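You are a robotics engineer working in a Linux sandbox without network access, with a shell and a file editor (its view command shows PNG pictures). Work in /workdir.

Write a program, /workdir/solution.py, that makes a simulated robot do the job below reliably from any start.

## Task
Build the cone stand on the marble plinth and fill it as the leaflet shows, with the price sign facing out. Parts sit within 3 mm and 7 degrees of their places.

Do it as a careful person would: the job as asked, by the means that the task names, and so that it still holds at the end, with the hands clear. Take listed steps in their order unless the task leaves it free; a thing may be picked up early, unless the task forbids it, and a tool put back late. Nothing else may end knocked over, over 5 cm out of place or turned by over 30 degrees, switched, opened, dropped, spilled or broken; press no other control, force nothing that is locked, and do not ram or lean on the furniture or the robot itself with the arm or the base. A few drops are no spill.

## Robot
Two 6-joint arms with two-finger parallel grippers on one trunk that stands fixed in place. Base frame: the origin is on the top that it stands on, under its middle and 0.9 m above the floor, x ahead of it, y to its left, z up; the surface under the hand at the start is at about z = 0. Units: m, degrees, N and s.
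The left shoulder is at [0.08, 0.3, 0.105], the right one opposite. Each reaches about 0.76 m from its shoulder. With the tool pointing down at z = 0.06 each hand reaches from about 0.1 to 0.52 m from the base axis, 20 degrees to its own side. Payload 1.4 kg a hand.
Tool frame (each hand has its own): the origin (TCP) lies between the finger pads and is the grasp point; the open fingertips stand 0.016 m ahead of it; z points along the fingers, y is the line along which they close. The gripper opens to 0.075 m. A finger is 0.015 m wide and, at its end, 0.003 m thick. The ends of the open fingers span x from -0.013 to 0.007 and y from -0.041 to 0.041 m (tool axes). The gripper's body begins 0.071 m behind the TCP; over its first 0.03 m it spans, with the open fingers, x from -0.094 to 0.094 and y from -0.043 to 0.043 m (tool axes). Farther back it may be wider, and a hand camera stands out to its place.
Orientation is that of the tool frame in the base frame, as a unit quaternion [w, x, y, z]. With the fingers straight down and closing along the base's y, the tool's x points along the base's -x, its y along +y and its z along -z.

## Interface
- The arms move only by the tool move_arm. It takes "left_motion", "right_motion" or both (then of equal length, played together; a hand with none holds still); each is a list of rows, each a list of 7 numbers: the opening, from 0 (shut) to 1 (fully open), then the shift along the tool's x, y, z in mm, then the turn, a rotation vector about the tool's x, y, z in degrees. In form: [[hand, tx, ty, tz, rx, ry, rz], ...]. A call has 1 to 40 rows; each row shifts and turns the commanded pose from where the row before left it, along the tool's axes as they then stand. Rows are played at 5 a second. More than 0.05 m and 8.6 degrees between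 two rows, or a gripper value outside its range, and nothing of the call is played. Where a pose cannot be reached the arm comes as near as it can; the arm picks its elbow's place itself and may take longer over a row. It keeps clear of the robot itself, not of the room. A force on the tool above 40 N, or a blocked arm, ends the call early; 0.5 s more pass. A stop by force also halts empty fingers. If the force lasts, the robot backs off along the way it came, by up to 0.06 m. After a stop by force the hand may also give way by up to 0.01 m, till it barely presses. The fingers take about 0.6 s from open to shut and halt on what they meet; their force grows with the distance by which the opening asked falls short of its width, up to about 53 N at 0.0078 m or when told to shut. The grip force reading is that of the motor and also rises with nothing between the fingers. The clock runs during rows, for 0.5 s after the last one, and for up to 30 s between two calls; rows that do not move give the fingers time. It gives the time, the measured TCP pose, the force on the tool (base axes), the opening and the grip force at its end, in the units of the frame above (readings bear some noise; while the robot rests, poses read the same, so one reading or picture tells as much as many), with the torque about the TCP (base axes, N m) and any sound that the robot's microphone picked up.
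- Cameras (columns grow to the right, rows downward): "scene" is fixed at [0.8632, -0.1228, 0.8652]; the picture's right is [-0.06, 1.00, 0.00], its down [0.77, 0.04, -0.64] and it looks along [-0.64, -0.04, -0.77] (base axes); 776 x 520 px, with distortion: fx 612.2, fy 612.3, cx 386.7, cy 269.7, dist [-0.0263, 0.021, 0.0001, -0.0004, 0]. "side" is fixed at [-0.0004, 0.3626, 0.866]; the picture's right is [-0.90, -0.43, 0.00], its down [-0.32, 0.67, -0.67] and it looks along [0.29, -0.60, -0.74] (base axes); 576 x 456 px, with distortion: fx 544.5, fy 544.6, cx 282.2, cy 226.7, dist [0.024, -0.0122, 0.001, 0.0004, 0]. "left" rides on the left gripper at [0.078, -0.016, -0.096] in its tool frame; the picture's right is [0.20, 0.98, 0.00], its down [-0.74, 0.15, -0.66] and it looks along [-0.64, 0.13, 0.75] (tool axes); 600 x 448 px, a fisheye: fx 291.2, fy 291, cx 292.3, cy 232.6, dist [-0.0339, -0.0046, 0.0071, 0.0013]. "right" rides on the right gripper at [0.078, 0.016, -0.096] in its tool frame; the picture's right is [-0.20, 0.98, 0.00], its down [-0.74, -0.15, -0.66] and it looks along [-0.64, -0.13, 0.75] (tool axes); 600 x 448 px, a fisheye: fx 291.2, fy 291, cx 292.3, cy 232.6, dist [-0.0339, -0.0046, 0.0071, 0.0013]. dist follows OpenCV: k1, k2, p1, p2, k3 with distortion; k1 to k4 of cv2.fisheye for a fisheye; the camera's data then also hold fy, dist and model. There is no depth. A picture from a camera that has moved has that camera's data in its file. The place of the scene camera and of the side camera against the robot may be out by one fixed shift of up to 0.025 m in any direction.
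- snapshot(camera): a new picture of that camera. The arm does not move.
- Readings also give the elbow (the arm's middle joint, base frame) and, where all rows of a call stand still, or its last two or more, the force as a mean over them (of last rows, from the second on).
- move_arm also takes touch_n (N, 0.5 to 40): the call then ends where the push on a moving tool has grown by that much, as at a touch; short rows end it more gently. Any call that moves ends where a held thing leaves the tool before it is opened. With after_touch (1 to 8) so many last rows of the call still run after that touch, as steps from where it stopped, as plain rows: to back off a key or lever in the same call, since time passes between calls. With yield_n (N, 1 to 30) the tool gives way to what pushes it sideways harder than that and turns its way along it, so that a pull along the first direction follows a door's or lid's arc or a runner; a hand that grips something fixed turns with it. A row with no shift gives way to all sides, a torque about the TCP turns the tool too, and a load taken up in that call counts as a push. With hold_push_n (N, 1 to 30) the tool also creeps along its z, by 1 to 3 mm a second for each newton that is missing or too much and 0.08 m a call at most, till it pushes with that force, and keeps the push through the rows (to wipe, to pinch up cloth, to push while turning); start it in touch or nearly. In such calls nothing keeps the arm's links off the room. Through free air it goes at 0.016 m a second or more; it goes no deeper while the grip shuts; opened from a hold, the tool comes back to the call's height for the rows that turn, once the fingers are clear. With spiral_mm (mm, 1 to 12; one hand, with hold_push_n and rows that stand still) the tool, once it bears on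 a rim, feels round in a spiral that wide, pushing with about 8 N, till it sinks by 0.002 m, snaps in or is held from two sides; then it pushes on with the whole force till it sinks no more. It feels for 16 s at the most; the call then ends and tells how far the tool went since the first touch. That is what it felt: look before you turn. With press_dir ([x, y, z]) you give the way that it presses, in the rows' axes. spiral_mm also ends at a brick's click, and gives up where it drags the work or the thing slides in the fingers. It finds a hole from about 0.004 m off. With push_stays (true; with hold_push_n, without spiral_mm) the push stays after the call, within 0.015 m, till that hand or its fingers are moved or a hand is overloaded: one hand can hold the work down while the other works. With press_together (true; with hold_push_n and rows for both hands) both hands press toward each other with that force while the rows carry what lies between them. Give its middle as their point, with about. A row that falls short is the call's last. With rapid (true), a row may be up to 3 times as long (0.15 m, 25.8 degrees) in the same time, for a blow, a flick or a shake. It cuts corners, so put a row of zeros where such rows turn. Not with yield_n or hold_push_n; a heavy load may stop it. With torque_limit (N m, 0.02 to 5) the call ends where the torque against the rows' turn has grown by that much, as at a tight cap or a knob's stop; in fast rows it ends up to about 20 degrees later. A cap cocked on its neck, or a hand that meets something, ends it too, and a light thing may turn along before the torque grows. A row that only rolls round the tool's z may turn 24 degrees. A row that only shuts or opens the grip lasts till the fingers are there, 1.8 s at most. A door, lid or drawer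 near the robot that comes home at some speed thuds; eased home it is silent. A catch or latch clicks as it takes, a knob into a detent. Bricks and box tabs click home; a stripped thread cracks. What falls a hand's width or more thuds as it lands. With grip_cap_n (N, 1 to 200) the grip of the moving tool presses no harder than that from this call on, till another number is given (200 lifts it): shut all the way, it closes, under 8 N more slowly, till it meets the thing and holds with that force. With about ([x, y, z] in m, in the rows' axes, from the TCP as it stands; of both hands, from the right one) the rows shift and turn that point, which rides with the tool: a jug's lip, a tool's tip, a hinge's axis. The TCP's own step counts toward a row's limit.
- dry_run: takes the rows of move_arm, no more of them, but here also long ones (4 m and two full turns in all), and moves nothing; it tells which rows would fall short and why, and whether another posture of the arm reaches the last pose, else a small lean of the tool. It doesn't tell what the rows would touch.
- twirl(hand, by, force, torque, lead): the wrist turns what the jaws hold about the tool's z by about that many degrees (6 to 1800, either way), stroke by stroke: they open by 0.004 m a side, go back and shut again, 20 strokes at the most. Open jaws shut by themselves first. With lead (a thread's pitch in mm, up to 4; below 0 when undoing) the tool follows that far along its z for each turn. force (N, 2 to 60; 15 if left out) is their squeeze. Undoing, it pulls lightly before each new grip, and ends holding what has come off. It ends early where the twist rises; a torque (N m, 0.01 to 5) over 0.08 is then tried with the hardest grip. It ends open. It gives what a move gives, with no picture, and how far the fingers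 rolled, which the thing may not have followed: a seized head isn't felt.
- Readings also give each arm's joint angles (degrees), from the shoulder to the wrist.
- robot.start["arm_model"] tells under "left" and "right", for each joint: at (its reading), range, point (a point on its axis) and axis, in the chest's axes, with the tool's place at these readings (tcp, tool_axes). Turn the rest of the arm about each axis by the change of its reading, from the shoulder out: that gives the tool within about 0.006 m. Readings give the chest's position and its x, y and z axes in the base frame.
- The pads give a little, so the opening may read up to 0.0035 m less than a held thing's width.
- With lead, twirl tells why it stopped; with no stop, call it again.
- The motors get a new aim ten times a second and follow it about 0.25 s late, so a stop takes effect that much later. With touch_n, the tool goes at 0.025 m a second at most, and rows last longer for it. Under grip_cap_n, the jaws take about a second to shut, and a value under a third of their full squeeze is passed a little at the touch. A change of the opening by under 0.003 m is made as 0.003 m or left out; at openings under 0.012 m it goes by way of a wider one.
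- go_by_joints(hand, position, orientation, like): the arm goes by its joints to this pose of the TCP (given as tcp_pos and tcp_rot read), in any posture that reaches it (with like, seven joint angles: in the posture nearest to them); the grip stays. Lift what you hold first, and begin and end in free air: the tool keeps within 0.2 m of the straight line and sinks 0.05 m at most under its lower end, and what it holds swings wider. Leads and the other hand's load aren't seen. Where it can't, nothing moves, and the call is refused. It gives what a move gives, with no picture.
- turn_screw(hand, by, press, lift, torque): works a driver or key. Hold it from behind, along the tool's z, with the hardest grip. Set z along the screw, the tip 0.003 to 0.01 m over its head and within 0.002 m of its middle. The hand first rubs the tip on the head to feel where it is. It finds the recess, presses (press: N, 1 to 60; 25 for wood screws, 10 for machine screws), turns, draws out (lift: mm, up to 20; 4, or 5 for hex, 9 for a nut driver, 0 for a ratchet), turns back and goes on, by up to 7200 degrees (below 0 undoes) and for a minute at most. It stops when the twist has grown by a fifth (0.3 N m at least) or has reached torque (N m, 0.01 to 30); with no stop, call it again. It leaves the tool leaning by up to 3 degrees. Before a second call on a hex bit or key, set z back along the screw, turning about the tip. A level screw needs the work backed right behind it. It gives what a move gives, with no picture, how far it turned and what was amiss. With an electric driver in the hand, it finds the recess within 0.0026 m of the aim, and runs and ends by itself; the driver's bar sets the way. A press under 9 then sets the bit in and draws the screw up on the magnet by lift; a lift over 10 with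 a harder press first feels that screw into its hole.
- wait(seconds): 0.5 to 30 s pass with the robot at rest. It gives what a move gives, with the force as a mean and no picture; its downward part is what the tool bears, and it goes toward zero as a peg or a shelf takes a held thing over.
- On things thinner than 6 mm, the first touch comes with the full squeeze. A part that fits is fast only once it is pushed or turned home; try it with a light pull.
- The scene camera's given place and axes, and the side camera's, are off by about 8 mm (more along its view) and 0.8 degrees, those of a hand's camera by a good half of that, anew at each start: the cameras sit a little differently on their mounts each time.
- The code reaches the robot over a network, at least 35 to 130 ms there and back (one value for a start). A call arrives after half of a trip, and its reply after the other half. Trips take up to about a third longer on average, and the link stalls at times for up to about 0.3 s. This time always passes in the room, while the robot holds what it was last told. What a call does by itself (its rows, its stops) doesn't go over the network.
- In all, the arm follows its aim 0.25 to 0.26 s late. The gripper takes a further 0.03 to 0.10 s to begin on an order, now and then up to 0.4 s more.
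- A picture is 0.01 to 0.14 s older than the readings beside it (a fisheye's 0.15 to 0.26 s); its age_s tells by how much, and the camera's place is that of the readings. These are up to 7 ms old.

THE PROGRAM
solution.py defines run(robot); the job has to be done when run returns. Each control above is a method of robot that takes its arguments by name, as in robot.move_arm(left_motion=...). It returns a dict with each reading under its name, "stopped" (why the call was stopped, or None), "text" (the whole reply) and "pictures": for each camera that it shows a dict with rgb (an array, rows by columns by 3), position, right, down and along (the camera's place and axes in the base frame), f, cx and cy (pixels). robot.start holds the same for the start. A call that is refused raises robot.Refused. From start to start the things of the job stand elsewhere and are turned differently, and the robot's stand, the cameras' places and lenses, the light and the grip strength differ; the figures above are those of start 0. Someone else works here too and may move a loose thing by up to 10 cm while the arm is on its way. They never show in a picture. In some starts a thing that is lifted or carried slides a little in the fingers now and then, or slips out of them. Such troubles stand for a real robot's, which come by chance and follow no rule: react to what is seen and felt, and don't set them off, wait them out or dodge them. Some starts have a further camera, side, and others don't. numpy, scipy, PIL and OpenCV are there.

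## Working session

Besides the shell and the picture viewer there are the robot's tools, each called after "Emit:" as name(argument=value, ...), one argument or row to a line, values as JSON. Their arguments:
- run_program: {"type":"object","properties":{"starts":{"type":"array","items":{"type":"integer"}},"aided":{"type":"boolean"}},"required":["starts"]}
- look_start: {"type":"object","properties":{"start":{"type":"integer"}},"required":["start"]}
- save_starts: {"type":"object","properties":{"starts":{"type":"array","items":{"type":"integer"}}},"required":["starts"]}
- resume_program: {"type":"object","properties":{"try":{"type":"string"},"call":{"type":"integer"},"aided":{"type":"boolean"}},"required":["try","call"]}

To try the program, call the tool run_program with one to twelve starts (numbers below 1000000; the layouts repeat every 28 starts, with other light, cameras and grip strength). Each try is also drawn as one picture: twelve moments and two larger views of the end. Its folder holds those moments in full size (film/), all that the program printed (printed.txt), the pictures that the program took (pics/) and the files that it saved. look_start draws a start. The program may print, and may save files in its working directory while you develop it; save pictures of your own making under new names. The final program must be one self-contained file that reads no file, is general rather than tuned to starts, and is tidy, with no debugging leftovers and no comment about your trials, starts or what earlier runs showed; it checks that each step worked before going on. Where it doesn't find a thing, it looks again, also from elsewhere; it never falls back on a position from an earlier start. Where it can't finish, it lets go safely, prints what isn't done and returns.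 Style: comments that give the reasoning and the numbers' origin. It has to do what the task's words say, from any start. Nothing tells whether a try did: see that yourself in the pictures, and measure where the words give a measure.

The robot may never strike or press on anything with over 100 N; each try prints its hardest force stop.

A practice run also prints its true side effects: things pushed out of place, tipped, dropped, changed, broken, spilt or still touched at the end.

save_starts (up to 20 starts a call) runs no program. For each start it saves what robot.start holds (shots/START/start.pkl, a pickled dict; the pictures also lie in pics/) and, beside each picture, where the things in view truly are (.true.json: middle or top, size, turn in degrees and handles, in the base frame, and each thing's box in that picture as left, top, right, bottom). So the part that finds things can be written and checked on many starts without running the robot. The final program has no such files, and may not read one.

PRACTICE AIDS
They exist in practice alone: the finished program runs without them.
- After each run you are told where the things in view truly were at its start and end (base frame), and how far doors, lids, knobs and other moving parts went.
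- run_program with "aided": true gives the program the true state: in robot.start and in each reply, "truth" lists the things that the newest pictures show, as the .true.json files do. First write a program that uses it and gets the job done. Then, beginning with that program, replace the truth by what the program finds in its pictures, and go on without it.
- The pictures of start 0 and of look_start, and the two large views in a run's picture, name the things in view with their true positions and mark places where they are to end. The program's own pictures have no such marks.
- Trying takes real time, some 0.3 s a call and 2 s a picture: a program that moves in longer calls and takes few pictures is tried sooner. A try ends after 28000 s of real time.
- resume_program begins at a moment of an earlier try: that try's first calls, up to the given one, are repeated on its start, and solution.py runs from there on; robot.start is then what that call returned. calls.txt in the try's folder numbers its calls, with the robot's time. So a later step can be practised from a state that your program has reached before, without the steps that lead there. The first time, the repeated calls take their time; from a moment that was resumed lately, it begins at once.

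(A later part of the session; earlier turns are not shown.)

```bash
cd /workdir && cat src/p4*.py
```

```text
# ---------------------------------------------------------------- seeing

def ramp(value, low, high):
    return np.clip((value - low) / (high - low), 0, 1)


class Picture:
    """A picture, with a map from 0 to about 1 for each colour of the things."""
    CLEAR_DROP = 0.3  # a fall in a colour map that surely is an edge
    EDGE_NOISE = 0.8  # px; more than one sample's scatter, since neighbours err together

    def __init__(self, camera, rgb):
        self.camera, self.claimed, self.to_crease = camera, None, None
        rgb = rgb.astype(np.float32)
        high, low = rgb.max(2), rgb.min(2)
        grey = rgb[(high > 60) & (high < 250) & (high - low < 0.16 * high)]  # steel, floor, marble
        self.rgb = rgb * (grey.mean() / grey.mean(0)) if len(grey) > 2000 else rgb
        smooth = cv2.GaussianBlur(self.rgb, (0, 0), 0.7)
        high, low = smooth.max(2), smooth.min(2)
        r, g, b = np.moveaxis(smooth / (high + 8)[..., None], -1, 0)
        level = max(np.percentile(low, 93), 150)
        self.colours = np.stack([
            ramp(np.log((low + 8) / level), -1.5, 0.3) * 1.3,
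            1 - ramp(high / level, 0.15, 0.55),
            ramp(r - g, 0.04, 0.15) * ramp(g - b, 0.03, 0.16) * ramp(g - b, 0.43, 0.33),
            ramp(r - g, 0.06, 0.16) * ramp(r - g, 0.55, 0.45) * ramp(g - b, 0.08, 0.01) * ramp(high / level, 0.15, 0.3),
            ramp(r - g, 0.42, 0.58) * ramp(g - b, 0.2, 0.1),
            ramp(g - b, 0.3, 0.45) * ramp(r - g, 0.42, 0.3) * ramp(r - g, -0.08, 0.04),
            ramp(g - r, 0.12, 0.35) * ramp(g - b, 0.05, 0.2)], -1).astype(np.float32)

    def without(self, points):
        """A copy for finding a thing on its own colour, as wood on wood. Other things claim the
        edges through these points of the camera's frame. All other creases count as edges: changes
        of shade that are steeper over 1 px than over 3 px, unlike wood grain and soft shadows."""
        other, claimed = copy.copy(self), np.zeros(self.rgb.shape[:2], np.uint8)
        radii = 2 + self.camera.focal[0] / norm(points, axis=1)  # 2 px and 1 mm
        for pixel, radius in zip(np.rint(self.camera.project(points)).astype(int).tolist(), radii):
            cv2.circle(claimed, pixel, round(radius), 1, -1)
        shade = np.log(norm(self.rgb, axis=2) + 60)
        fine, coarse = (np.hypot(*np.gradient(cv2.GaussianBlur(shade, (0, 0), blur))) for blur in (0.7, 2.5))
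        other.claimed = claimed
        other.to_crease = cv2.distanceTransform(claimed | (fine - 1.2 * coarse < 0.014), cv2.DIST_L2, 3)
        return other

    def index(self, points):
        """The rows and columns at points of the camera's frame, and which are inside the picture."""
        pixels = self.camera.project(points)
        inside = self.camera.covers(pixels)
        u, v = np.moveaxis(np.where(inside[..., None], pixels + 0.5, 0).astype(int), -1, 0)
        return v, u, inside

    def colour_at(self, points, colours):
        """The colour maps at points of the camera's frame; NaN outside the picture."""
        v, u, inside = self.index(points)
        return np.where(inside, self.colours[v, u, colours], np.nan)

    def fill(self, patch, colour, poses):
        """The summed weights of those points of a patch that have a colour, for each pose."""
        return (self.colour_at(moved(poses, patch[:, :3]), colour) > 0.55) @ patch[:, 3]

    def contrast(self, shape, poses, width, pick):
        """For many poses at once: how much of the outline has its colour inside, and not outside,
        at a distance of so many pixels."""
        eye = inv(poses)[..., :3, 3]
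        points, across, showing = shape.outline(eye, pick)
        step = across * (width / self.camera.focal[0] * norm(points - eye[..., None, :], axis=-1))[..., None]
        inner, outer = (self.colour_at(moved(poses, points + way * step), shape.colours[pick])
                        for way in (-1, 1))
        scores = np.clip((inner - outer) / (2 * self.CLEAR_DROP), -0.5, 1)
        if self.claimed is not None:
            at = self.index(moved(poses, points))[:2]
            creased = np.clip(1 - self.to_crease[at] / width, 0, 1)
            scores = np.where(inner > 0.5, np.maximum(scores * ~self.claimed[at].astype(bool), creased), scores)
        return np.nansum(scores * showing, -1)

    def edge_offsets(self, points, steps, colours, reach):
        """How many steps from each point its edge lies (NaN if none is within reach), and
        whether its colour is there before the point, and beyond it.

        The colour map picks the edge, or else, as for wood before wood, a sharp change of shade.
        The picture's own steepest change then places it finely."""
        offsets = np.arange(-reach - 2, reach + 2.1, 0.5)
        pixels = self.camera.project(points[:, None] + offsets[:, None] * steps[:, None])
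        rows = np.arange(len(points))
        profile = np.zeros(pixels.shape[:2], np.float32)
        for colour in np.unique(colours):
            profile[colours == colour] = cv2.remap(self.colours[..., colour], pixels[colours == colour],
                                                   None, cv2.INTER_LINEAR)
        shades = cv2.remap(self.rgb, pixels, None, cv2.INTER_CUBIC)
        change = norm(shades[:, :-2] - shades[:, 2:], axis=-1)
        sharpness = change[:, 2:-2] / (norm(shades[:, 3:-3], axis=-1) + 60) * (profile[:, :-6] > 0.5)
        faint = np.minimum(2.2 * sharpness, 0.6 * self.CLEAR_DROP + sharpness / 10)  # yields to a clear drop
        drop = np.maximum(profile[:, :-6] - profile[:, 6:], faint)
        best = np.argmax(drop * np.exp(-0.5 * (offsets[3:-3] / reach) ** 2), 1)
        near = np.clip(best[:, None] + 2 + np.arange(-2, 3), 1, change.shape[1] - 2)
        peak = near[rows, change[rows[:, None], near].argmax(1)]
        before, at, after = (change[rows, peak + i] for i in (-1, 0, 1))
        fine = np.clip(0.5 * (before - after) / np.minimum(before - 2 * at + after, -1e-3), -1, 1)
        found = drop[rows, best] > 0.35 * self.CLEAR_DROP
        return (np.where(found, offsets[peak + 1] + 0.5 * fine, np.nan),
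                profile[:, offsets < 0].max(1) > 0.4, profile[:, offsets > 1].min(1) > 0.4)


def edge_jacobian(camera, points, across, eye):
    """How many pixels each edge sample moves across itself for a step of the thing."""
    return np.c_[across, np.cross(points, across)] * (camera.focal[0] / norm(points - eye, axis=1))[:, None]


class Fit:
    """A shape's outline fitted to a picture, from an expected pose in the camera's frame.

    pose, information: the result, and how well the picture alone fixes it.
    expected, matched: how many samples should show, and how many of these lie on an edge.
    blind: how many of the others have the thing's colour on both sides, and so tell little.
    absent: the share of all that lacks this colour.
    convincing: those samples match that tell the shape's size, as they must for a new find."""

    def __init__(self, picture, shape, expected_pose, cov, visible):
        self.picture, self.shape = picture, shape
        self.pose, self.information = expected_pose, np.zeros((6, 6))
        self.matched, self.blind, self.absent, self.convincing = 0, 0, 1, False
        self.pick = visible(expected_pose)
        if len(self.pick) >= 12:
            self.scatter(cov)
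            self.pick = visible(self.pose)
        self.expected = len(self.pick)
        if self.expected >= 12:
            self.refine(expected_pose, inv(cov))

    @property
    def share(self):
        return self.matched / max(self.expected - self.blind / 2, 12)

    @property
    def score(self):
        return 2 * self.matched - self.expected

    def edges(self):
        eye = inv(self.pose)[:3, 3]
        points, across, showing = self.shape.outline(eye, self.pick)
        return points, across, showing, edge_jacobian(self.picture.camera, points, across, eye)

    def scatter(self, cov):
        """Tries many poses and closes in on the best, until the outline is within a pixel or two."""
        J, pick = self.edges()[3], self.pick[::len(self.pick) // 90 + 1]
        weight, mean = inv(cov), np.zeros(6)
        for _ in range(8):
            blur = np.sqrt(dot(J @ cov, J).mean())
            if blur < 1.2:
                break
            steps = RANDOM.multivariate_normal(mean, 1.5 * cov, int(min(150 * blur, 1500)), method='cholesky')
            scores = self.picture.contrast(self.shape, self.pose @ motion(steps), np.clip(0.6 * blur, 1.5, 7), pick)
            best = steps[np.argsort(0.25 * dot(steps @ weight, steps) - scores)[:16]]
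            mean, cov = best.mean(0), 0.9 * np.cov(best.T) + 0.05 * cov
        self.pose = self.pose @ motion(mean)

    def refine(self, expected_pose, weight):
        """Robust least squares on the edges' offsets. Two more unknowns widen the whole outline,
        which would otherwise pass for nearness: blur, by about 0.3 px, and the shade round a dark
        patch, by about 0.6 mm."""
        prior = np.eye(8)
        prior[:6, :6] = weight
        for reach in (5, 4, 3, 2, 2):
            points, across, showing, J = self.edges()
            px_per_mm, colours = norm(J[:, :3], axis=1), self.shape.colours[self.pick]
            steps = across / px_per_mm[:, None] @ self.pose[:3, :3].T
            offsets, inside, outside = self.picture.edge_offsets(moved(self.pose, points), steps, colours, reach)
            found = showing & ~np.isnan(offsets)
            shade = 0.6 * px_per_mm * (colours == DARK) * dot(across, self.shape.edges[self.pick, 6:9])
            J, offsets = np.c_[J, np.full(len(J), 0.3), shade][found], offsets[found]
            pull, step = prior @ np.r_[step_between(self.pose, expected_pose), 0, 0], np.zeros(8)
            for scale in np.array([2, 1, 0.6, 0.5]) * max(1, reach / 2.5):
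                trust = 1 / (1 + ((offsets - J @ step) / scale) ** 2) / Picture.EDGE_NOISE ** 2
                normal = (J.T * trust) @ J
                step = np.linalg.solve(normal + prior, J.T @ (trust * offsets) + pull)
            self.pose = self.pose @ motion(step[:6])
        found[found] = abs(offsets - J @ step) < np.hypot(1, J[:, 7])
        telling = self.shape.telling[self.pick]
        share, count = (0.55, 9) if self.picture.claimed is None else (0.7, 40)  # creases often match by chance
        self.convincing = (found & telling).sum() >= max(share * telling.sum(), count)
        self.matched, self.blind, self.absent = found.sum(), (inside & outside & ~found).sum(), 1 - inside.mean()
        sharp = normal[:6, :6] - normal[:6, 6:] @ np.linalg.solve((normal + prior)[6:, 6:], normal[6:, :6])
        self.information = np.linalg.solve(np.eye(6) + sharp @ self.shape.roughness, sharp)
        # The filter has its own prior, so it gets the pose with this fit's prior taken out again.
        away = step_between(expected_pose, self.pose)
        self.seen = self.pose @ motion(np.linalg.solve(sharp + 0.05 * weight, weight @ away))


class Scene:
    """Everything on the table: the two arms and the things, known or not yet."""
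    POLE = np.array([(0, 0, z, 50 if z < 100 else 25) for z in range(25, 700, 35)], float)
    TABLE = np.array([[60, -760], [640, 660]])  # where things may be: what the arms can reach

    def __init__(self, start):
        self.belief = Belief()
        self.arms = [Arm(self.belief, side, start) for side in ('right', 'left')]
        self.overview = FixedCamera(self.belief, 'scene', start['pictures']['scene'])
        self.things, self.keep_out = [], []

    def new(self, name, shape, flat=False):
        self.things.append(Thing(self.belief, name, shape, flat))
        return self.things[-1]

    def solids(self, without=()):
        return [(solid, thing.pose @ solid.frame) for thing in self.things
                if thing.known and thing not in without for solid in thing.shape.solids]

    def cargo(self, carrier):
        return [thing for thing in self.things if thing.carrier is carrier and thing.local is not None]

    def in_sight(self, camera, view, points, solids, balls):
        """Which points (base frame) the camera at this pose has in its picture and unhidden."""
        seen = camera.covers(camera.project(moved(inv(view), points)))
        eye = view[:3, 3]
        rays, centres = points[seen] - eye, balls[:, :3] - eye
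        apart = norm(centres, axis=1) > balls[:, 3] + 25  # leaves out the camera's own housing
        along = np.clip(rays @ centres[apart].T / dot(rays, rays)[:, None], 0, 1)
        misses = norm(along[..., None] * rays[:, None] - centres[apart], axis=2) - balls[apart, 3]
        seen[seen] = misses.min(1) > 1.5
        for solid, frame in solids:
            if seen.any():
                back = inv(frame)
                seen[seen] = ~solid.blocks(moved(back, eye[None])[0], moved(back, points[seen]))
        return seen

    def visible(self, camera, view, shape, T, solids, balls):
        """The numbers of the edge samples that show, of a shape at the pose T."""
        points, _, showing = shape.outline((inv(T) @ view)[:3, 3])
        own = [(solid, T @ solid.frame) for solid in shape.solids]
        return np.flatnonzero(showing)[self.in_sight(camera, view, moved(T, points[showing]), own + solids, balls)]

    def robot_balls(self):
        return np.vstack([arm.balls() for arm in self.arms] + [self.POLE])

    def shown(self, camera, points, but):
        """Which points the camera now sees, were it not for one thing."""
        return self.in_sight(camera, camera.pose, points, self.solids([but]), self.robot_balls())

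    def fit(self, picture, thing, expected, cov):
        camera, solids, balls = picture.camera, self.solids([thing]), self.robot_balls()

        def visible(T):
            pick = self.visible(camera, camera.pose, thing.shape, camera.pose @ T, solids, balls)
            if picture.claimed is None:
                return pick
            return pick[picture.claimed[picture.index(moved(T, thing.shape.edges[pick, :3]))[:2]] == 0]

        return Fit(picture, thing.shape, expected, cov, visible)

    def sifted(self, picture, thing):
        """The picture without the other things' edges, for a loose part of the boards' or the plinth's colour."""
        if thing.flat or thing.shape.colour not in (WOOD, WHITE):
            return picture
        camera = picture.camera
        points = np.vstack([np.zeros((0, 3))] + [moved(other.pose, other.shape.creases) for other in self.things
                                                 if other.is_sure and other is not thing])
        return picture.without(moved(inv(camera.pose), points[self.shown(camera, points, thing)]))

    def clearance(self, balls, without):
        """The distance from each of some balls to the nearest thing."""
        distances = [solid.distance(moved(inv(frame), balls[:, :3])) for solid, frame in self.solids(without)]
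        return np.min(distances, 0, initial=np.inf) - balls[:, 3]

    def study(self, picture, subjects=()):
        """Tracks the known things in a picture, and searches it for the others and for the missed.

        Returns the things that showed. A thing that merely fits badly counts as missed only if
        it is among the subjects of the picture, since chance views are often poor."""
        seen = set()
        fresh = [thing for thing in subjects if not (thing.confirmed or thing.carrier)]  # may yet be bettered
        for thing in self.things:
            if thing.known:
                thing.loosen(thing.leeway / (25 if thing.held else 80))  # keeps the filter open to news
                if self.track(picture if thing.carrier else self.sifted(picture, thing), thing, thing in subjects):
                    seen.add(thing)
                    thing.misses, thing.confirmed = 0, True
        for thing in self.things:
            astray = thing.misses + (thing in subjects) > 1 or not (thing.confirmed or thing.carrier)
            if (astray or thing in fresh) and not thing.held and self.detect(self.sifted(picture, thing), thing):
                for each in [thing, *self.cargo(thing)]:
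                    each.misses, each.confirmed = 0, False
        return seen

    def track(self, picture, thing, insist):
        """Corrects the belief by a thing's outline near its believed place; True if it is there."""
        camera, belief = picture.camera, self.belief
        expected, cov = belief.doubt(camera, thing)
        if not camera.resolves(thing.shape, expected):
            return False
        fit = self.fit(picture, thing, expected, cov)
        if fit.expected < 20:
            return False
        if fit.share < 0.6 or belief.surprise(camera, thing, fit) > 25 or not (thing.confirmed or fit.convincing):
            enough = 30 if insist else max(0.4 * thing.shape.outline(inv(expected)[:3, 3])[2].sum(), 30)
            if fit.expected < enough and not insist:
                return False
            enough = max(enough, fit.matched * (0.95 if fit.share > 0.7 else 1.2))  # only a better fit will do
            for times in (1, 3, 8)[:1 + insist + (insist and thing.held)]:  # it may have been nudged, or have slid
                wide = self.fit(picture, thing, expected, cov + thing.scatter(times * thing.leeway))
                if wide.convincing and wide.share > 0.7 and wide.matched >= enough:
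                    thing.loosen(times * thing.leeway)
                    fit = wide
                    break
            else:
                thing.misses += fit.share < 0.45 and (insist or fit.absent > 0.6)
                return False
        belief.correct(camera, thing, fit)
        if insist and thing.last_spot is not None:  # a search may have taken it the wrong way round
            twin = self.fit(picture, thing, fit.pose @ thing.shape.twin, np.diag(spread(1, 1) ** 2))
            if twin.share > 0.85 and twin.score > fit.score + 15:
                thing.put(thing.carrier, thing.local @ thing.shape.twin, thing.leeway)
        return True

    def detect(self, picture, thing):
        """Looks for a thing anywhere in a picture, and puts it there if it is found: in one of its
        seats, lying at rest or, if it has been seen before, also leaning on something."""
        camera, shape, tries = picture.camera, thing.shape, []
        staying = self.fit(picture, thing, *self.belief.doubt(camera, thing)).matched if thing.known else 0
        for lean in (0, 20)[:1 + (not thing.flat and thing.last_place is not None)]:
            guesses = [T for colour in shape.patches for T in self.guesses(picture, thing, colour, lean)]
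            guesses += [seat.pose for seat in thing.seats if seat.carrier.known and not lean]
            guesses += [T @ shape.twin for T in guesses]
            tries += [(*self.weigh(picture, thing, T, 4 + lean / 3), T, lean) for T in guesses]
        for score, fit, T, lean in sorted(tries, key=lambda one: one[0] * (one[3] / 200 - 1))[:3]:  # leaning is rarer
            if score > 0 and fit.matched > 1.25 * staying:
                before = thing.carrier, thing.local, self.belief.cov.copy()
                thing.last_spot = thing.last_place
                thing.put(None, T, spread((100, 100, 0.1), (0.03, 0.03, 30)) if thing.flat
                          else spread((50, 50, 6 + lean / 3), (8 + lean / 2, 8 + lean / 2, 30)))
                if self.belief.surprise(camera, thing, fit) < 30:
                    self.belief.correct(camera, thing, fit)
                    return True
                thing.carrier, thing.local, self.belief.cov = before
        return False

    def weigh(self, picture, thing, guess, degrees):
        """Fits a thing, and what it carries, near a guessed pose. Returns a score, which is above
        zero if it is there, and the fit."""
        camera, shape = picture.camera, thing.shape
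        expected = inv(camera.pose) @ guess
        if not camera.resolves(shape, expected):
            return 0, None
        fit = self.fit(picture, thing, expected, np.diag(spread(degrees * (shape.size / 160 + 0.5), degrees) ** 2))
        whole = shape.outline(inv(fit.pose)[:3, 3])[2].sum()
        if not fit.convincing or fit.matched < max((0.6 if thing.flat else 0.74) * fit.expected, 0.4 * whole, 25):
            return 0, None
        pixels = camera.project(moved(fit.pose, fit.edges()[0]))
        breadth = np.sqrt(np.linalg.eigvalsh(np.cov(pixels.T))[0])  # seen edge-on, it would fit any straight edge
        if breadth < 3.5 + shape.size / 100 or not self.is_filled(picture, thing, fit):
            return 0, None
        fits = [fit] + [self.fit(picture, load, fit.pose @ load.local, np.diag(spread(1.5, 1) ** 2))
                        for load in self.cargo(thing)]
        matched, expected = sum(one.matched for one in fits), sum(one.expected for one in fits)
        return sum(one.score for one in fits) * (matched > 0.62 * expected), fit

    def is_filled(self, picture, thing, fit):
        """Whether a fitted outline has the thing's colour all over, and is not that of its like."""
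        camera, shape, T = picture.camera, thing.shape, picture.camera.pose @ fit.pose
        for other in self.things:
            if other is not thing and other.known and not other.misses and other.shape.colour == shape.colour:
                if norm((other.pose - T)[:3, 3]) < 0.25 * min(shape.size, other.shape.size):
                    return False
        colour = int(shape.colour_toward(inv(fit.pose)[:3, 3]))
        patch = shape.patches[colour]
        patch = patch[self.shown(camera, moved(T, patch[:, :3]), thing)]
        return picture.fill(patch, colour, fit.pose) > 0.5 * (patch[:, 3] > 0).sum()

    def guesses(self, picture, thing, colour, lean):
        """Poses in which the thing may rest, showing this colour and leaning by about so many degrees.

        Each guess puts a random point of the thing under a random pixel of that colour, most of
        them near where it last was. A few inner points weed out most guesses, the outline ranks
        the rest, and the best are varied once more."""
        camera, shape, last = picture.camera, thing.shape, thing.last_place
        view, eye = camera.pose, camera.pose[:3, 3]
        levels = [0] if thing.flat else [0, BOARD_TOP] + [0, BOARD_TOP, HOLDER_TOP] * (last is not None)
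        likely = picture.colours[..., colour] > 0.75
        if picture.claimed is not None:
            likely &= picture.to_crease < 6
        pixels = np.argwhere(likely[::3, ::3])[:, ::-1] * 3
        rays = camera.rays(RANDOM.permutation(pixels)[:1500]) @ view[:3, :3].T
        rays = rays[rays[:, 2] < -0.1]
        spots = eye + rays * ((max(levels) + 25 - eye[2]) / rays[:, 2:])
        free = self.on_table(spots, last) & self.shown(camera, spots, thing)
        if free.sum() < 8:
            return []
        odds = free * (1 if last is None else 0.03 + np.exp(-(norm(spots[:, :2] - last, axis=1) / 170) ** 2))
        count = min(300 * free.sum(), 30000)
        body = RANDOM.permutation(shape.balls[:, :3])
        poses = RANDOM.choice(shape.rests, count)
        if lean:  # it may even have stayed standing on an edge
            poses[::4] = ON_EDGE @ turn(Z, RANDOM.integers(4, size=count // 4) * np.pi / 2) @ poses[::4]
        poses = (turn(Z, RANDOM.uniform(0, 2 * np.pi, count)) @ turn(X, RANDOM.normal(0, lean * DEG, count))
                 @ turn(Z, RANDOM.uniform(0, 2 * np.pi, count)) @ poses)
        sunk = moved(poses, body[:30])[..., 2].min(1) if lean else 0
        poses[:, 2, 3] += RANDOM.choice(levels, count) - np.minimum(sunk, 0)
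        anchors = moved(poses, RANDOM.choice(body, count)[:, None])[:, 0]
        rays = RANDOM.choice(rays, count, p=odds / odds.sum())
        poses[:, :3, 3] += eye + rays * ((anchors[:, 2:] - eye[2]) / rays[:, 2:]) - anchors
        poses = poses[self.on_table(poses[:, :3, 3], last) & camera.resolves(shape, inv(view) @ poses)
                      & (shape.colour_toward((inv(poses) @ view)[:, :3, 3]) == colour)]
        if last is not None and not thing.flat:  # it lies on the boards or the plinth, not in them
            loose = [other for other in self.things if not (other.flat and other.is_sure)]
            poses = poses[self.clearance(poses[:, :, 3], loose) > 0]
        patch = RANDOM.permutation(shape.patches[colour])[:24]
        poses = poses[np.argsort(-picture.fill(patch, colour, inv(view) @ poses))[:6000 if colour != DARK else 1500]]
        width, pick = np.clip(shape.size / 30, 4, 9), slice(None, None, len(shape.edges) // 130 + 1)
        poses = poses[np.argsort(-picture.contrast(shape, inv(view) @ poses, width, pick))[:100]]
        if lean:
            steps = RANDOM.normal(0, spread(2, 500 / shape.size), (25 * len(poses), 6))
            poses = np.repeat(poses, 25, 0) @ motion(steps)
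            poses = poses[np.argsort(-picture.contrast(shape, inv(view) @ poses, 0.7 * width, pick))[:150]]
        guesses = []
        for T in poses:
            if all(norm(moved(T, body[:16]) - moved(other, body[:16]), axis=1).mean() > shape.size / 6
                   for other in guesses):
                guesses.append(T)
        return guesses[:4]

    def on_table(self, points, last):
        """Which points are where things are laid out, or within a push and a roll of a last place."""
        inside = ((points[:, :2] > self.TABLE[0]) & (points[:, :2] < self.TABLE[1])).all(1)
        return inside if last is None else inside | (norm(points[:, :2] - last, axis=1) < 200)
```

```bash
cd /workdir && cat src/p5*.py src/p6*.py
```

```text
# ---------------------------------------------------------------- planning

HAND_CAMERA = np.array([78, 0, -96])  # in the tool's frame, midway between the left's and the right's


class Grasps:
    """The ways to pinch a shape: tool poses in its frame, with the widths and a cost for each."""

    def __init__(self, shape, families):
        """A family is (point, closing axis, angles of the fingers about that axis, cost). The angles
        count from straight down or, for fingers that close along z, from -y."""
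        solid, tools, widths, costs = shape.solids[0], [], [], []
        # The greatest depths let the tips skim over the table for a plate that lies flat.
        depths = (3, 9, 12.5, 15, 18) if solid.thickness else (3, 9, 12.5)
        for point, closing, angles, cost in families:
            for angle, way, depth in itertools.product(angles, (1, -1), depths):
                y, z = way * closing, rotation(angle * DEG * closing) @ -(Y if closing[2] else Z)
                tool = pose(np.array([np.cross(y, z), y, z]).T, point - depth * z)
                width = self.width(solid, inv(solid.frame) @ tool, depth)
                palm = hand_balls('left', 0)[2 * len(FINGER):]
                if width and (solid.distance(moved(inv(solid.frame) @ tool, palm[:, :3])) > palm[:, 3] + 4).all():
                    tools.append(tool)
                    widths.append(width)
                    costs.append(cost + 0.5 * (depth - 3))  # the very tips hold less well
        self.tools, self.widths, self.costs = np.array(tools), np.array(widths), np.array(costs)

    @staticmethod
    def width(solid, tool, depth):
        """The gap at which the fingers meet the solid; None if they would not meet it near their
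        tips, or with less than 30 mm² of a pad."""
        along, back, _ = np.array(FINGER_SECTIONS).T
        face = np.array([(x, 0, z) for z in np.arange(15, -50, -2.0)
                         for x in np.arange(7.5, np.interp(-z, -along, back), -2.0)])
        halves = np.arange(1, GAP_OPEN / 2, 0.5)
        inside = solid.distance(moved(tool, face[:, None] + np.outer(halves, Y))) < 0
        widths = 2 * (inside * halves).max(1)
        near = norm(face - depth * Z, axis=1) < 13
        touching = near & (widths > max(widths.max() - 1.5, 0))
        return widths.max() if 4 * touching.sum() >= (30 if solid.thickness else 1) else None


TAKING, LEAVING = 6, 4  # what each finger has to spare as the hand comes for a thing, or leaves it


def opening(width, spare):
    return np.minimum(width + 2 * spare, GAP_OPEN)


def backed_off(arm, tools, balls):
    """Where a hand starts toward these grasps, or ends on leaving them: 45 mm back along its z.
    If its joints are short of room there, it is enough that the tips clear the thing's balls by 1 cm."""
    cramped = arm.room(arm.posture(tools @ shift(0, 0, -45))) < 8 * DEG
    nearest = (moved(inv(tools), balls[:, :3])[..., 2] - balls[:, 3]).min(-1)
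    return tools @ shift(0, 0, -np.where(cramped, np.clip(26 - nearest, 25, 45), 45))


class Planner:
    """Clearance, paths, views and grasps for one arm among the things as they are now believed.

    without: things to leave out. alone: the other arm will be out of the way by then."""
    LEVERS = np.array([600, 600, 500, 260, 220, 140])  # how far a joint's radian moves the hand
    SELF_GAP = 25  # what the robot keeps between a hand and its own upper arm

    def __init__(self, scene, arm, without=(), alone=False):
        self.scene, self.arm = scene, arm
        self.load = moved_balls(arm.held.local, arm.held.shape.balls) if arm.held else np.zeros((0, 4))
        self.solids = [(solid, inv(frame)) for solid, frame in scene.solids([arm.held, *without])]
        self.solids += [(solid, inv(solid.frame)) for solid in scene.keep_out]
        other = scene.arms[arm is scene.arms[0]]
        bulk = [arm_balls(other.frames)[:3]] if alone else [other.balls()[2 * len(FINGER):], [*other.pose[:3, 3], 25]]
        self.robot = np.vstack([*bulk, scene.POLE]) + [0, 0, 0, 30]  # it refuses to come within about 4 cm of itself

    def clearance(self, postures, gap, loaded=True):
        """The least distance to anything in each posture; gap is one number or one for each."""
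        frames = link_frames(self.arm.base, postures)
        hand = np.tile(hand_balls(self.arm.side, 0), (len(postures), 1, 1))
        hand[:, :len(FINGER), 1] += np.reshape(gap, (-1, 1)) / 2
        hand[:, len(FINGER):2 * len(FINGER), 1] -= np.reshape(gap, (-1, 1)) / 2
        hand[:, 2 * len(FINGER):, 3] += 2
        hand[..., :3] = moved(frames[:, 6], hand[..., :3])
        links = arm_balls(frames) + [0, 0, 0, 5]
        bulky = np.concatenate([hand[:, 2 * len(FINGER):], hand[:, [1, len(FINGER) + 1]]], 1)
        balls = np.concatenate([hand, links[:, 4:]] + [moved_balls(frames[:, 6], self.load)] * loaded, 1)
        least = np.min([(balls[..., 2] - balls[..., 3]).min(1), self.apart(bulky, links[:, :7]) - self.SELF_GAP,
                        self.apart(np.concatenate([bulky, links[:, 9:]], 1), self.robot[None])], 0)
        for solid, back in self.solids:
            near = solid.box_distance(moved(back, frames[:, 6, :3, 3])) < 330
            points, radii = moved(back, balls[near, :, :3]), balls[near, :, 3]
            distances = solid.box_distance(points) - radii
            close = distances < 40
            distances[close] = solid.distance(points[close]) - radii[close]
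            least[near] = np.minimum(least[near], distances.min(1))
        return least

    @staticmethod
    def apart(these, those):
        squares = (dot(these[..., :3], these[..., :3])[..., None] + dot(those[..., :3], those[..., :3])[:, None]
                   - 2 * these[..., :3] @ np.swapaxes(those[..., :3], 1, 2))
        return (np.sqrt(abs(squares)) - these[..., 3:] - those[:, None, :, 3]).min((1, 2))

    def between(self, a, b, step_mm):
        return np.linspace(a, b, int(norm((b - a) * self.LEVERS) / step_mm) + 2)

    def route(self, goal, gap, margin):
        """Postures from the present one to the goal, straight between them (RRT-connect), or None.

        Near its two ends a path need only keep the clearance that these have."""
        start = self.arm.posture(self.arm.pose)
        ends = np.array([start, goal])
        tight = np.minimum(self.clearance(ends, gap) - 1.5, margin)

        def free(a, b):
            postures = self.between(a, b, 14)
            away = norm((postures[:, None] - ends) * self.LEVERS, axis=2)
            needed = np.minimum((tight + 0.12 * np.maximum(away - 15, 0)).min(1), margin)
            return all((self.clearance(postures[i::4], gap) > needed[i::4]).all() for i in range(min(4, len(postures))))

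        trees = [[(start, None)], [(goal, None)]]

        def grow(tree, target, reach):
            nearest = min(tree, key=lambda node: norm((node[0] - target) * self.LEVERS))
            share = min(1, reach / (norm((target - nearest[0]) * self.LEVERS) + 1e-9))
            posture = nearest[0] + share * (target - nearest[0])
            if free(nearest[0], posture):
                tree.append((posture, nearest))
                return tree[-1]

        def branch(node):
            return branch(node[1]) + [node[0]] if node else []

        if free(start, goal):
            return [start, goal]
        for count in range(1000):
            mine, theirs = trees[count % 2], trees[1 - count % 2]
            target = np.clip(RANDOM.normal(ends[RANDOM.integers(2)] - [0, 0.3, 0, 0, 0, 0], 0.5),
                             JOINT_LOW + 8 * DEG, JOINT_HIGH - 8 * DEG)
            target[2] = max(target[2], -55 * DEG)
            node = grow(mine, target, RANDOM.choice([40, 120, 250]))
            joint = node and grow(theirs, node[0], np.inf)
            if joint:
                path = (branch(node) + branch(joint)[-2::-1])[::1 if mine is trees[0] else -1]
                break
        else:
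            return None
        for _ in range(25):  # cuts corners
            if len(path) > 2:
                i, j = np.sort(RANDOM.choice(len(path) - 1, 2, replace=False))
                a, b = (path[k] + RANDOM.choice([0, 0.5, 1]) * (path[k + 1] - path[k]) for k in (i, j))
                if free(a, b):
                    path = path[:i + 1] + [a, b] + path[j + 1:]
                    path = path[:1] + [b for a, b in zip(path, path[1:]) if norm(b - a) > 1e-6]
        return path

    def views(self, target, distances, margin):
        """Random free postures in which the camera has the target above or between the fingertips."""
        size = 5000
        rise = np.arcsin(RANDOM.uniform(0.25, 1, size))
        aims = (shift(*target) @ turn(Z, RANDOM.uniform(0, 2 * np.pi, size)) @ turn(Y, np.pi / 2 + rise)
                @ shift(0, 0, -RANDOM.uniform(*distances, size)) @ turn(Z, RANDOM.uniform(0, 2 * np.pi, size))
                @ turn(X, RANDOM.uniform(-24, -6, size) * DEG) @ turn(Y, RANDOM.uniform(-18, 18, size) * DEG))
        postures = self.arm.posture(aims @ inv(self.arm.camera.mount))
        postures = postures[self.arm.room(postures) > 5 * DEG][:400]
        if not all(thing.flat or thing.is_sure for thing in self.scene.things):  # it may lie anywhere
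            hands = moved(link_frames(self.arm.base, postures)[:, 6], hand_balls(self.arm.side, GAP_OPEN)[:, :3])
            postures = postures[hands[..., 2].min(1) > 100]
        for gap in (self.arm.gap, 0, GAP_OPEN / 2, GAP_OPEN):  # the fingers may open or shut there
            if len(postures):
                postures = postures[self.clearance(postures, gap) > margin]
        return postures

    def outlook(self, posture):
        """The joints' frames, the camera's pose and the robot's balls in a posture."""
        frames = link_frames(self.arm.base, posture)
        other = self.scene.arms[self.arm is self.scene.arms[0]]
        balls = np.vstack([moved_balls(frames[6], hand_balls(self.arm.side, self.arm.gap)), arm_balls(frames),
                           moved_balls(frames[6], self.load), other.balls(), self.scene.POLE])
        return frames, frames[6] @ self.arm.camera.mount, balls

    def lesson(self, posture, things):
        """How much a picture of these things from a posture would teach the filter, in nats. Of a
        held thing and another, only that counts which tells how they lie to each other."""
        camera, cov = self.arm.camera, self.scene.belief.cov
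        frames, view, balls = self.outlook(posture)
        rows = [np.zeros((1, len(cov)))]
        for thing in things:
            T = thing.pose
            pick = self.scene.visible(camera, view, thing.shape, T, self.scene.solids([thing, self.arm.held]), balls)
            if len(pick) >= 25:
                eye = (inv(T) @ view)[:3, 3]
                J = edge_jacobian(camera, *thing.shape.outline(eye, pick)[:2], eye)
                rows.append(np.linalg.qr(J, 'r') / Picture.EDGE_NOISE @ adjoint(inv(T))
                            @ (thing.sensitivity(len(cov)) - camera.sensitivity(len(cov), frames)))
        H = np.vstack(rows)
        beside = np.zeros_like(cov)
        if things[0].held and things[1:]:
            G = self.scene.belief.relation(things[1], things[0])[1]
            beside = cov - cov @ G.T @ np.linalg.solve(G @ cov @ G.T, G @ cov)
        whole, wasted = (np.linalg.slogdet(np.eye(len(H)) + H @ each @ H.T)[1] for each in (cov, beside))
        return (whole - wasted) / 2

    def coverage(self, posture, points):
        """The share of these points that the camera would see from a posture."""
        _, view, balls = self.outlook(posture)
        return self.scene.in_sight(self.arm.camera, view, points, self.scene.solids([self.arm.held]), balls).mean()

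    def merits(self, balls, tools, widths, spare, rise):
        """Scores tool poses for taking or leaving a thing, given by its balls, that goes straight up by `rise`.

        It is 10 for plenty of room and less as joints or things come close; below zero is a last resort."""
        starts = backed_off(self.arm, tools, balls)
        risen = shift(0, 0, rise) @ tools
        ways = np.stack([tools, (tools + starts) / 2, starts, (tools + risen) / 2, risen], 1)
        postures = self.arm.posture(ways)
        merit = np.interp(self.arm.room(postures).min(1) / DEG, (0.3, 2, 12), (-10, 0, 10))
        for way, slack in enumerate([0, 0, 3, 0, 3]):
            left = merit > -10
            if left.any():
                gaps = opening(widths[left], spare) if way < 3 else widths[left]
                merit[left] = np.minimum(merit[left], 2 * (self.clearance(postures[left, way], gaps, False) - slack))
        return np.where(merit > -10, merit, -np.inf)

    def best_tools(self, shape, at, tools, widths, spare, rise):
        """For each grasp, its best merit and tool pose over the symmetries of a thing at a pose."""
        options = at @ shape.symmetries[:, None] @ tools
        merit = self.merits(moved_balls(at, shape.balls), options.reshape(-1, 4, 4), np.tile(widths, len(options)),
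                            spare, rise).reshape(options.shape[:2])
        merit -= 2 * (1 + options[..., 2, 2])  # a leaning hand is a little less sure, and so is a blind one
        eyes, middle = (options @ self.arm.camera.mount)[..., :3, 3], at[:3, 3] + rise / 2 * Z
        merit -= 3 * np.any([solid.blocks(moved(back, middle[None])[0], moved(back, eyes.reshape(-1, 3)))
                             for solid, back in self.solids], 0).reshape(merit.shape)
        for failed in self.arm.setbacks[-4:]:  # what went wrong once is better done another way
            apart = (options - failed)[..., :3, :] / [0.5, 0.5, 0.5, 60]
            merit -= 5 * np.exp(-(apart ** 2).sum((-1, -2)))
        best, each = merit.argmax(0), np.arange(len(tools))
        return merit[best, each], options[best, each]


def standard_grasps(upright, shelf, sign, cones):
    """Cheapest are the grasps that hold firmly and that the hand's own camera sees well. The dear
    ones serve for a part that has fallen, and lies against something or leans on it."""
    fan = np.arange(-105, 106, 15)
    upright.grasps = Grasps(upright, [(24 * Z, Y, fan, 0), (36 * Z, X, fan, 1), (-3 * Z, X, (-90, 90), 4),
                                      (16 * X + 19 * Z, Y, (45, 75, 105), 5), (16 * X - 24 * Z, Y, (75, 105, 135), 6),
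                                      (-37 * Z, X, (-120, -90, 90, 120), 6)])
    shelf.grasps = Grasps(shelf, [(x * X, Y, fan[2:-2], abs(x) / 15) for x in (-34, 0, 34)]
                          + [(34 * X, X, (-15, 0, 15), 6), (25 * Y, Y, (-15, 0, 15), 8),  # fingers in its holes
                             (34 * X + 19 * Y, Z, (-30, 0, 30), 10)])
    sign.grasps = Grasps(sign, [(17 * Z, X, fan, 0), (8 * Z, X, fan, 0.5), (15 * Z, Y, fan, 0),
                                (21 * Z, Y, fan[4:-4], 0)])
    grasps = Grasps(cones[0], [(height * Z, Y, range(0, 136, 15), cost)
                               for height, cost in ((44, 1), (34, 0), (20, 1), (0, 3), (-20, 6))])
    eyes = moved(grasps.tools, HAND_CAMERA[None])[:, 0] - ConeShape.TIP * Z
    grasps.costs += 5 * (unit(eyes)[:, 2] > np.cos(25 * DEG))  # from there the rim hides the flanks
    for cone in cones:
        cone.grasps = grasps


# ---------------------------------------------------------------- moving and looking

class Mover:
    """Drives the arms and their cameras, and keeps the scene up to date."""
    # Spots on the table whose surroundings cover it.
    SPOTS = np.array([(470, -130), (260, -40), (290, -400), (430, 250), (500, 80), (450, 470), (300, -220),
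                      (230, 200), (280, -600), (560, 330), (480, -480), (150, -100), (260, 480)])

    def __init__(self, robot):
        self.robot, self.scene = robot, Scene(robot.start)
        self.arms = self.scene.arms
        self.watcher = None  # an arm that looks on while the other works

    def other(self, arm):
        return self.arms[arm is self.arms[0]]

    def order(self, control, **arguments):
        try:
            reply = control(**arguments)
        except self.robot.Refused as refusal:
            raise Trouble(f'the robot refused: {refusal}')
        for arm in self.arms:
            arm.take(reply)
        return reply

    def play(self, arm, commands, rest=2, **options):
        """Plays commanded poses, a row each, then rows at rest. Returns why it stopped, if it did."""
        commands = [arm.command, *commands]
        # A row may span 50 mm and 8.6 degrees at most, and a call 40 rows.
        commands[1:] = [T for a, b in zip(commands, commands[1:]) for T in straight(a, b, 45, 8.4)[1:]]
        commands += commands[-1:] * rest
        for first in range(0, len(commands) - 1, 40):
            part = commands[first:first + 41]
            rows = [[float(arm.grip), *(step_between(a, b) / spread(1, 1)).tolist()] for a, b in zip(part, part[1:])]
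            reply = self.order(self.robot.move_arm, **{arm.side + '_motion': rows}, **options)
            stop = reply['stopped'] or ('out of reach' if 'out of reach' in reply['text'] else None)
            arm.command = arm.read if stop else part[-1]  # after a stop the robot goes on from where it is
            if stop and arm.held:
                self.order(self.robot.wait, seconds=1.5)  # empty fingers need a second to shut
            if arm.held and arm.gap < 2:
                thing, arm.held = arm.held, None
                thing.lose()
                raise Trouble(f'the {thing.name} slipped out of the fingers')
            if stop:
                return stop

    def set_gap(self, arm, gap, **options):
        arm.grip = gap / GAP_OPEN
        self.play(arm, [], rest=4, **options)

    def relax(self, arm):
        """Takes the command back to where the tool is, so that it stops pushing."""
        self.play(arm, straight(arm.command, arm.read)[1:], rest=1)
        arm.strain(3)

    def travel(self, arm, goal, margin=15):
        """Goes round all that is known to a posture."""
        planner = Planner(self.scene, arm)
        gap = max(arm.gap, arm.grip * GAP_OPEN)
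        path = planner.route(goal, gap, margin) or planner.route(goal, gap, 0.6 * margin)
        if not path:
            raise Trouble(f'no free way for the {arm.side} arm')
        commands = []
        for a, b in zip(path, path[1:]):
            steps = planner.between(a, b, 16 if arm.held else 20)[1:]
            commands += [arm.reading_for(posture) for posture in [*steps, b]]  # pauses at corners
        stop = self.play(arm, [*straight(arm.command, arm.reading_for(path[0]))[1:], *commands])
        if arm.held:
            arm.held.loosen(arm.held.leeway / 3)
        if stop:
            raise Trouble(f'the {arm.side} arm stopped on its way: {stop}')
        # Summed over many rows, the robot's command drifts from this copy of it. In free air the
        # reading scatters round the command, so it sets the copy right little by little.
        arm.command = arm.command @ motion(step_between(arm.command, arm.read) / 5)

    def glide(self, arm, tool, step_mm=7, **options):
        """Moves the tool straight to a true pose nearby.

        The soft joints lag behind their command by about the same amount there as here, so the
        command moves by just the change that the readings are to make."""
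        posture = arm.posture(tool)
        if arm.room(posture) < 0:
            raise Trouble(f'the {arm.side} arm cannot reach where it should go')
        goal = arm.reading_for(posture)
        command = pose(arm.command[:3, :3] @ arm.read[:3, :3].T @ goal[:3, :3],
                       arm.command[:3, 3] - arm.read[:3, 3] + goal[:3, 3])
        return self.play(arm, straight(arm.command, command, step_mm)[1:], **options)

    def steer(self, arm, aim, points, tolerance, subjects, slack=0):
        """Brings the tool to aim(), a pose that hangs on what is believed, looking as it goes.

        The joints stick and slip by some 0.2 degrees, so each move ends about a millimetre off,
        at random: it is repeated until these points of the tool happen to be within tolerance.
        A hand that is held up is near enough within the slack. Returns the things that the last
        pictures showed."""
        def error():
            tool = aim()
            return max(norm((moved(tool, points) - moved(arm.pose, points)) * [1, 1, 0.6], axis=1).max(),
                       0.5 * tolerance * norm(step_between(arm.pose, tool)[3:]) / DEG)

        free_lag = (arm.command - arm.read)[:3, 3]
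        for _ in range(3):
            for attempt in range(7):
                if error() < tolerance * (1 + 0.08 * attempt):
                    break
                stop = self.glide(arm, aim())
                if stop or norm((arm.command - arm.read)[:3, 3] - free_lag) > 12:  # about 12 N
                    self.relax(arm)
                    if error() < slack:
                        return self.look_on(arm, subjects)
                    raise Trouble(f'the {arm.side} hand is held up: {stop or "something is in its way"}')
            seen = self.look_on(arm, subjects)
            if error() < 1.5 * tolerance or not all(thing.is_sure for thing in subjects):
                break
        return seen

    def park(self, arm):
        """Folds an empty arm up at its own side, out of the other's way."""
        posture = np.array([65 if arm.side == 'left' else -65, -25, 10, -45, 0, 0]) * DEG
        if arm is self.watcher:
            self.watcher = None
        if not arm.held and abs(arm.posture(arm.pose) - posture).max() > 8 * DEG:
            self.travel(arm, posture)

    def look(self, camera, subjects=()):
        """Takes a picture and studies it; returns the things that showed."""
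        shot = self.robot.snapshot(camera=camera.name)['pictures'][camera.name]
        return self.scene.study(Picture(camera, shot['rgb']), subjects)

    def look_on(self, arm, subjects):
        """Looks at an arm's work with its own camera, and with the watcher's if there is one."""
        seen = self.look(arm.camera, subjects)
        return seen | self.look(self.watcher.camera, subjects) if self.watcher else seen

    def go_to_view(self, arm, target, distances, worth, margin=20):
        """Goes to the view of a point that is worth most, the nearer first if all else is equal."""
        planner, here = Planner(self.scene, arm), arm.posture(arm.pose)
        candidates = (posture for _ in range(8) for posture in planner.views(target, distances, margin))
        count = 90 if self.other(arm).held else 32  # a watcher has few good views
        postures = list(itertools.islice(candidates, count))
        values = [worth(planner, posture) - norm((posture - here) * planner.LEVERS) / 1500 for posture in postures]
        for best in np.argsort(values)[::-1][:3]:
            try:
                self.travel(arm, postures[best], margin)
                return True
            except Trouble as trouble:
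                print(trouble)
        return False

    def inspect(self, arm, things, distances=(140, 250)):
        """Looks at things from where that teaches most; returns the things that showed."""
        target = np.mean([thing.balls[:, :3].mean(0) for thing in things], 0)
        if self.go_to_view(arm, target, distances, lambda planner, posture: planner.lesson(posture, things)):
            return self.look(arm.camera, things[:1])
        return set()

    def arm_for(self, spot, rank=0):
        """The arm that is nearest to a spot (or the farther one), once the other has made room."""
        arm = sorted(self.arms, key=lambda arm: norm(arm.base[:2, 3] - spot[:2]))[rank]
        self.park(self.other(arm))
        return arm

    def survey(self, spot, radius=170):
        """Takes a picture of a spot's surroundings."""
        arm = self.arm_for(spot)
        patch = np.c_[np.vstack([disc(share * radius, *spot)[::4] for share in (0.3, 0.65, 1)]), np.full(48, 30)]
        if self.go_to_view(arm, np.r_[spot, 20], (1.5 * radius, 2.3 * radius),
                           lambda planner, posture: 10 * planner.coverage(posture, patch), 25):
            self.look(arm.camera)

    def overlook(self):
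        for arm in self.arms:
            self.park(arm)
        self.look(self.scene.overview)

    def locate(self, thing):
        """Makes sure by a close look where a thing is; a new find takes two. If it is not where it
        was, the search begins with the overview and goes on round that place, in ever wider circles."""
        last = thing.pose[:2, 3] if thing.last_place is None else thing.last_place
        near = [None, (last, 170), (last, 120), *((spot, 120) for spot in disc(90, *last)[::16])]
        far = [(spot, 170) for spot in sorted(self.SPOTS, key=lambda spot: norm(spot - last))]
        for count, patch in enumerate(near + far[:4] + near + far):
            for attempt in range(5):
                again = count % 4 == 3 and not attempt  # a poor view may have missed it where it is
                if thing.known and (thing.misses < 2 or again):
                    new = not thing.confirmed
                    if thing in self.inspect(self.arm_for(thing.pose[:3, 3], int(attempt == 3)), [thing]) and not new:
                        return
            thing.misses = max(thing.misses, 2)
            self.survey(*patch) if patch else self.overlook()
        raise NotFound(f'the {thing.name} cannot be found')
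```

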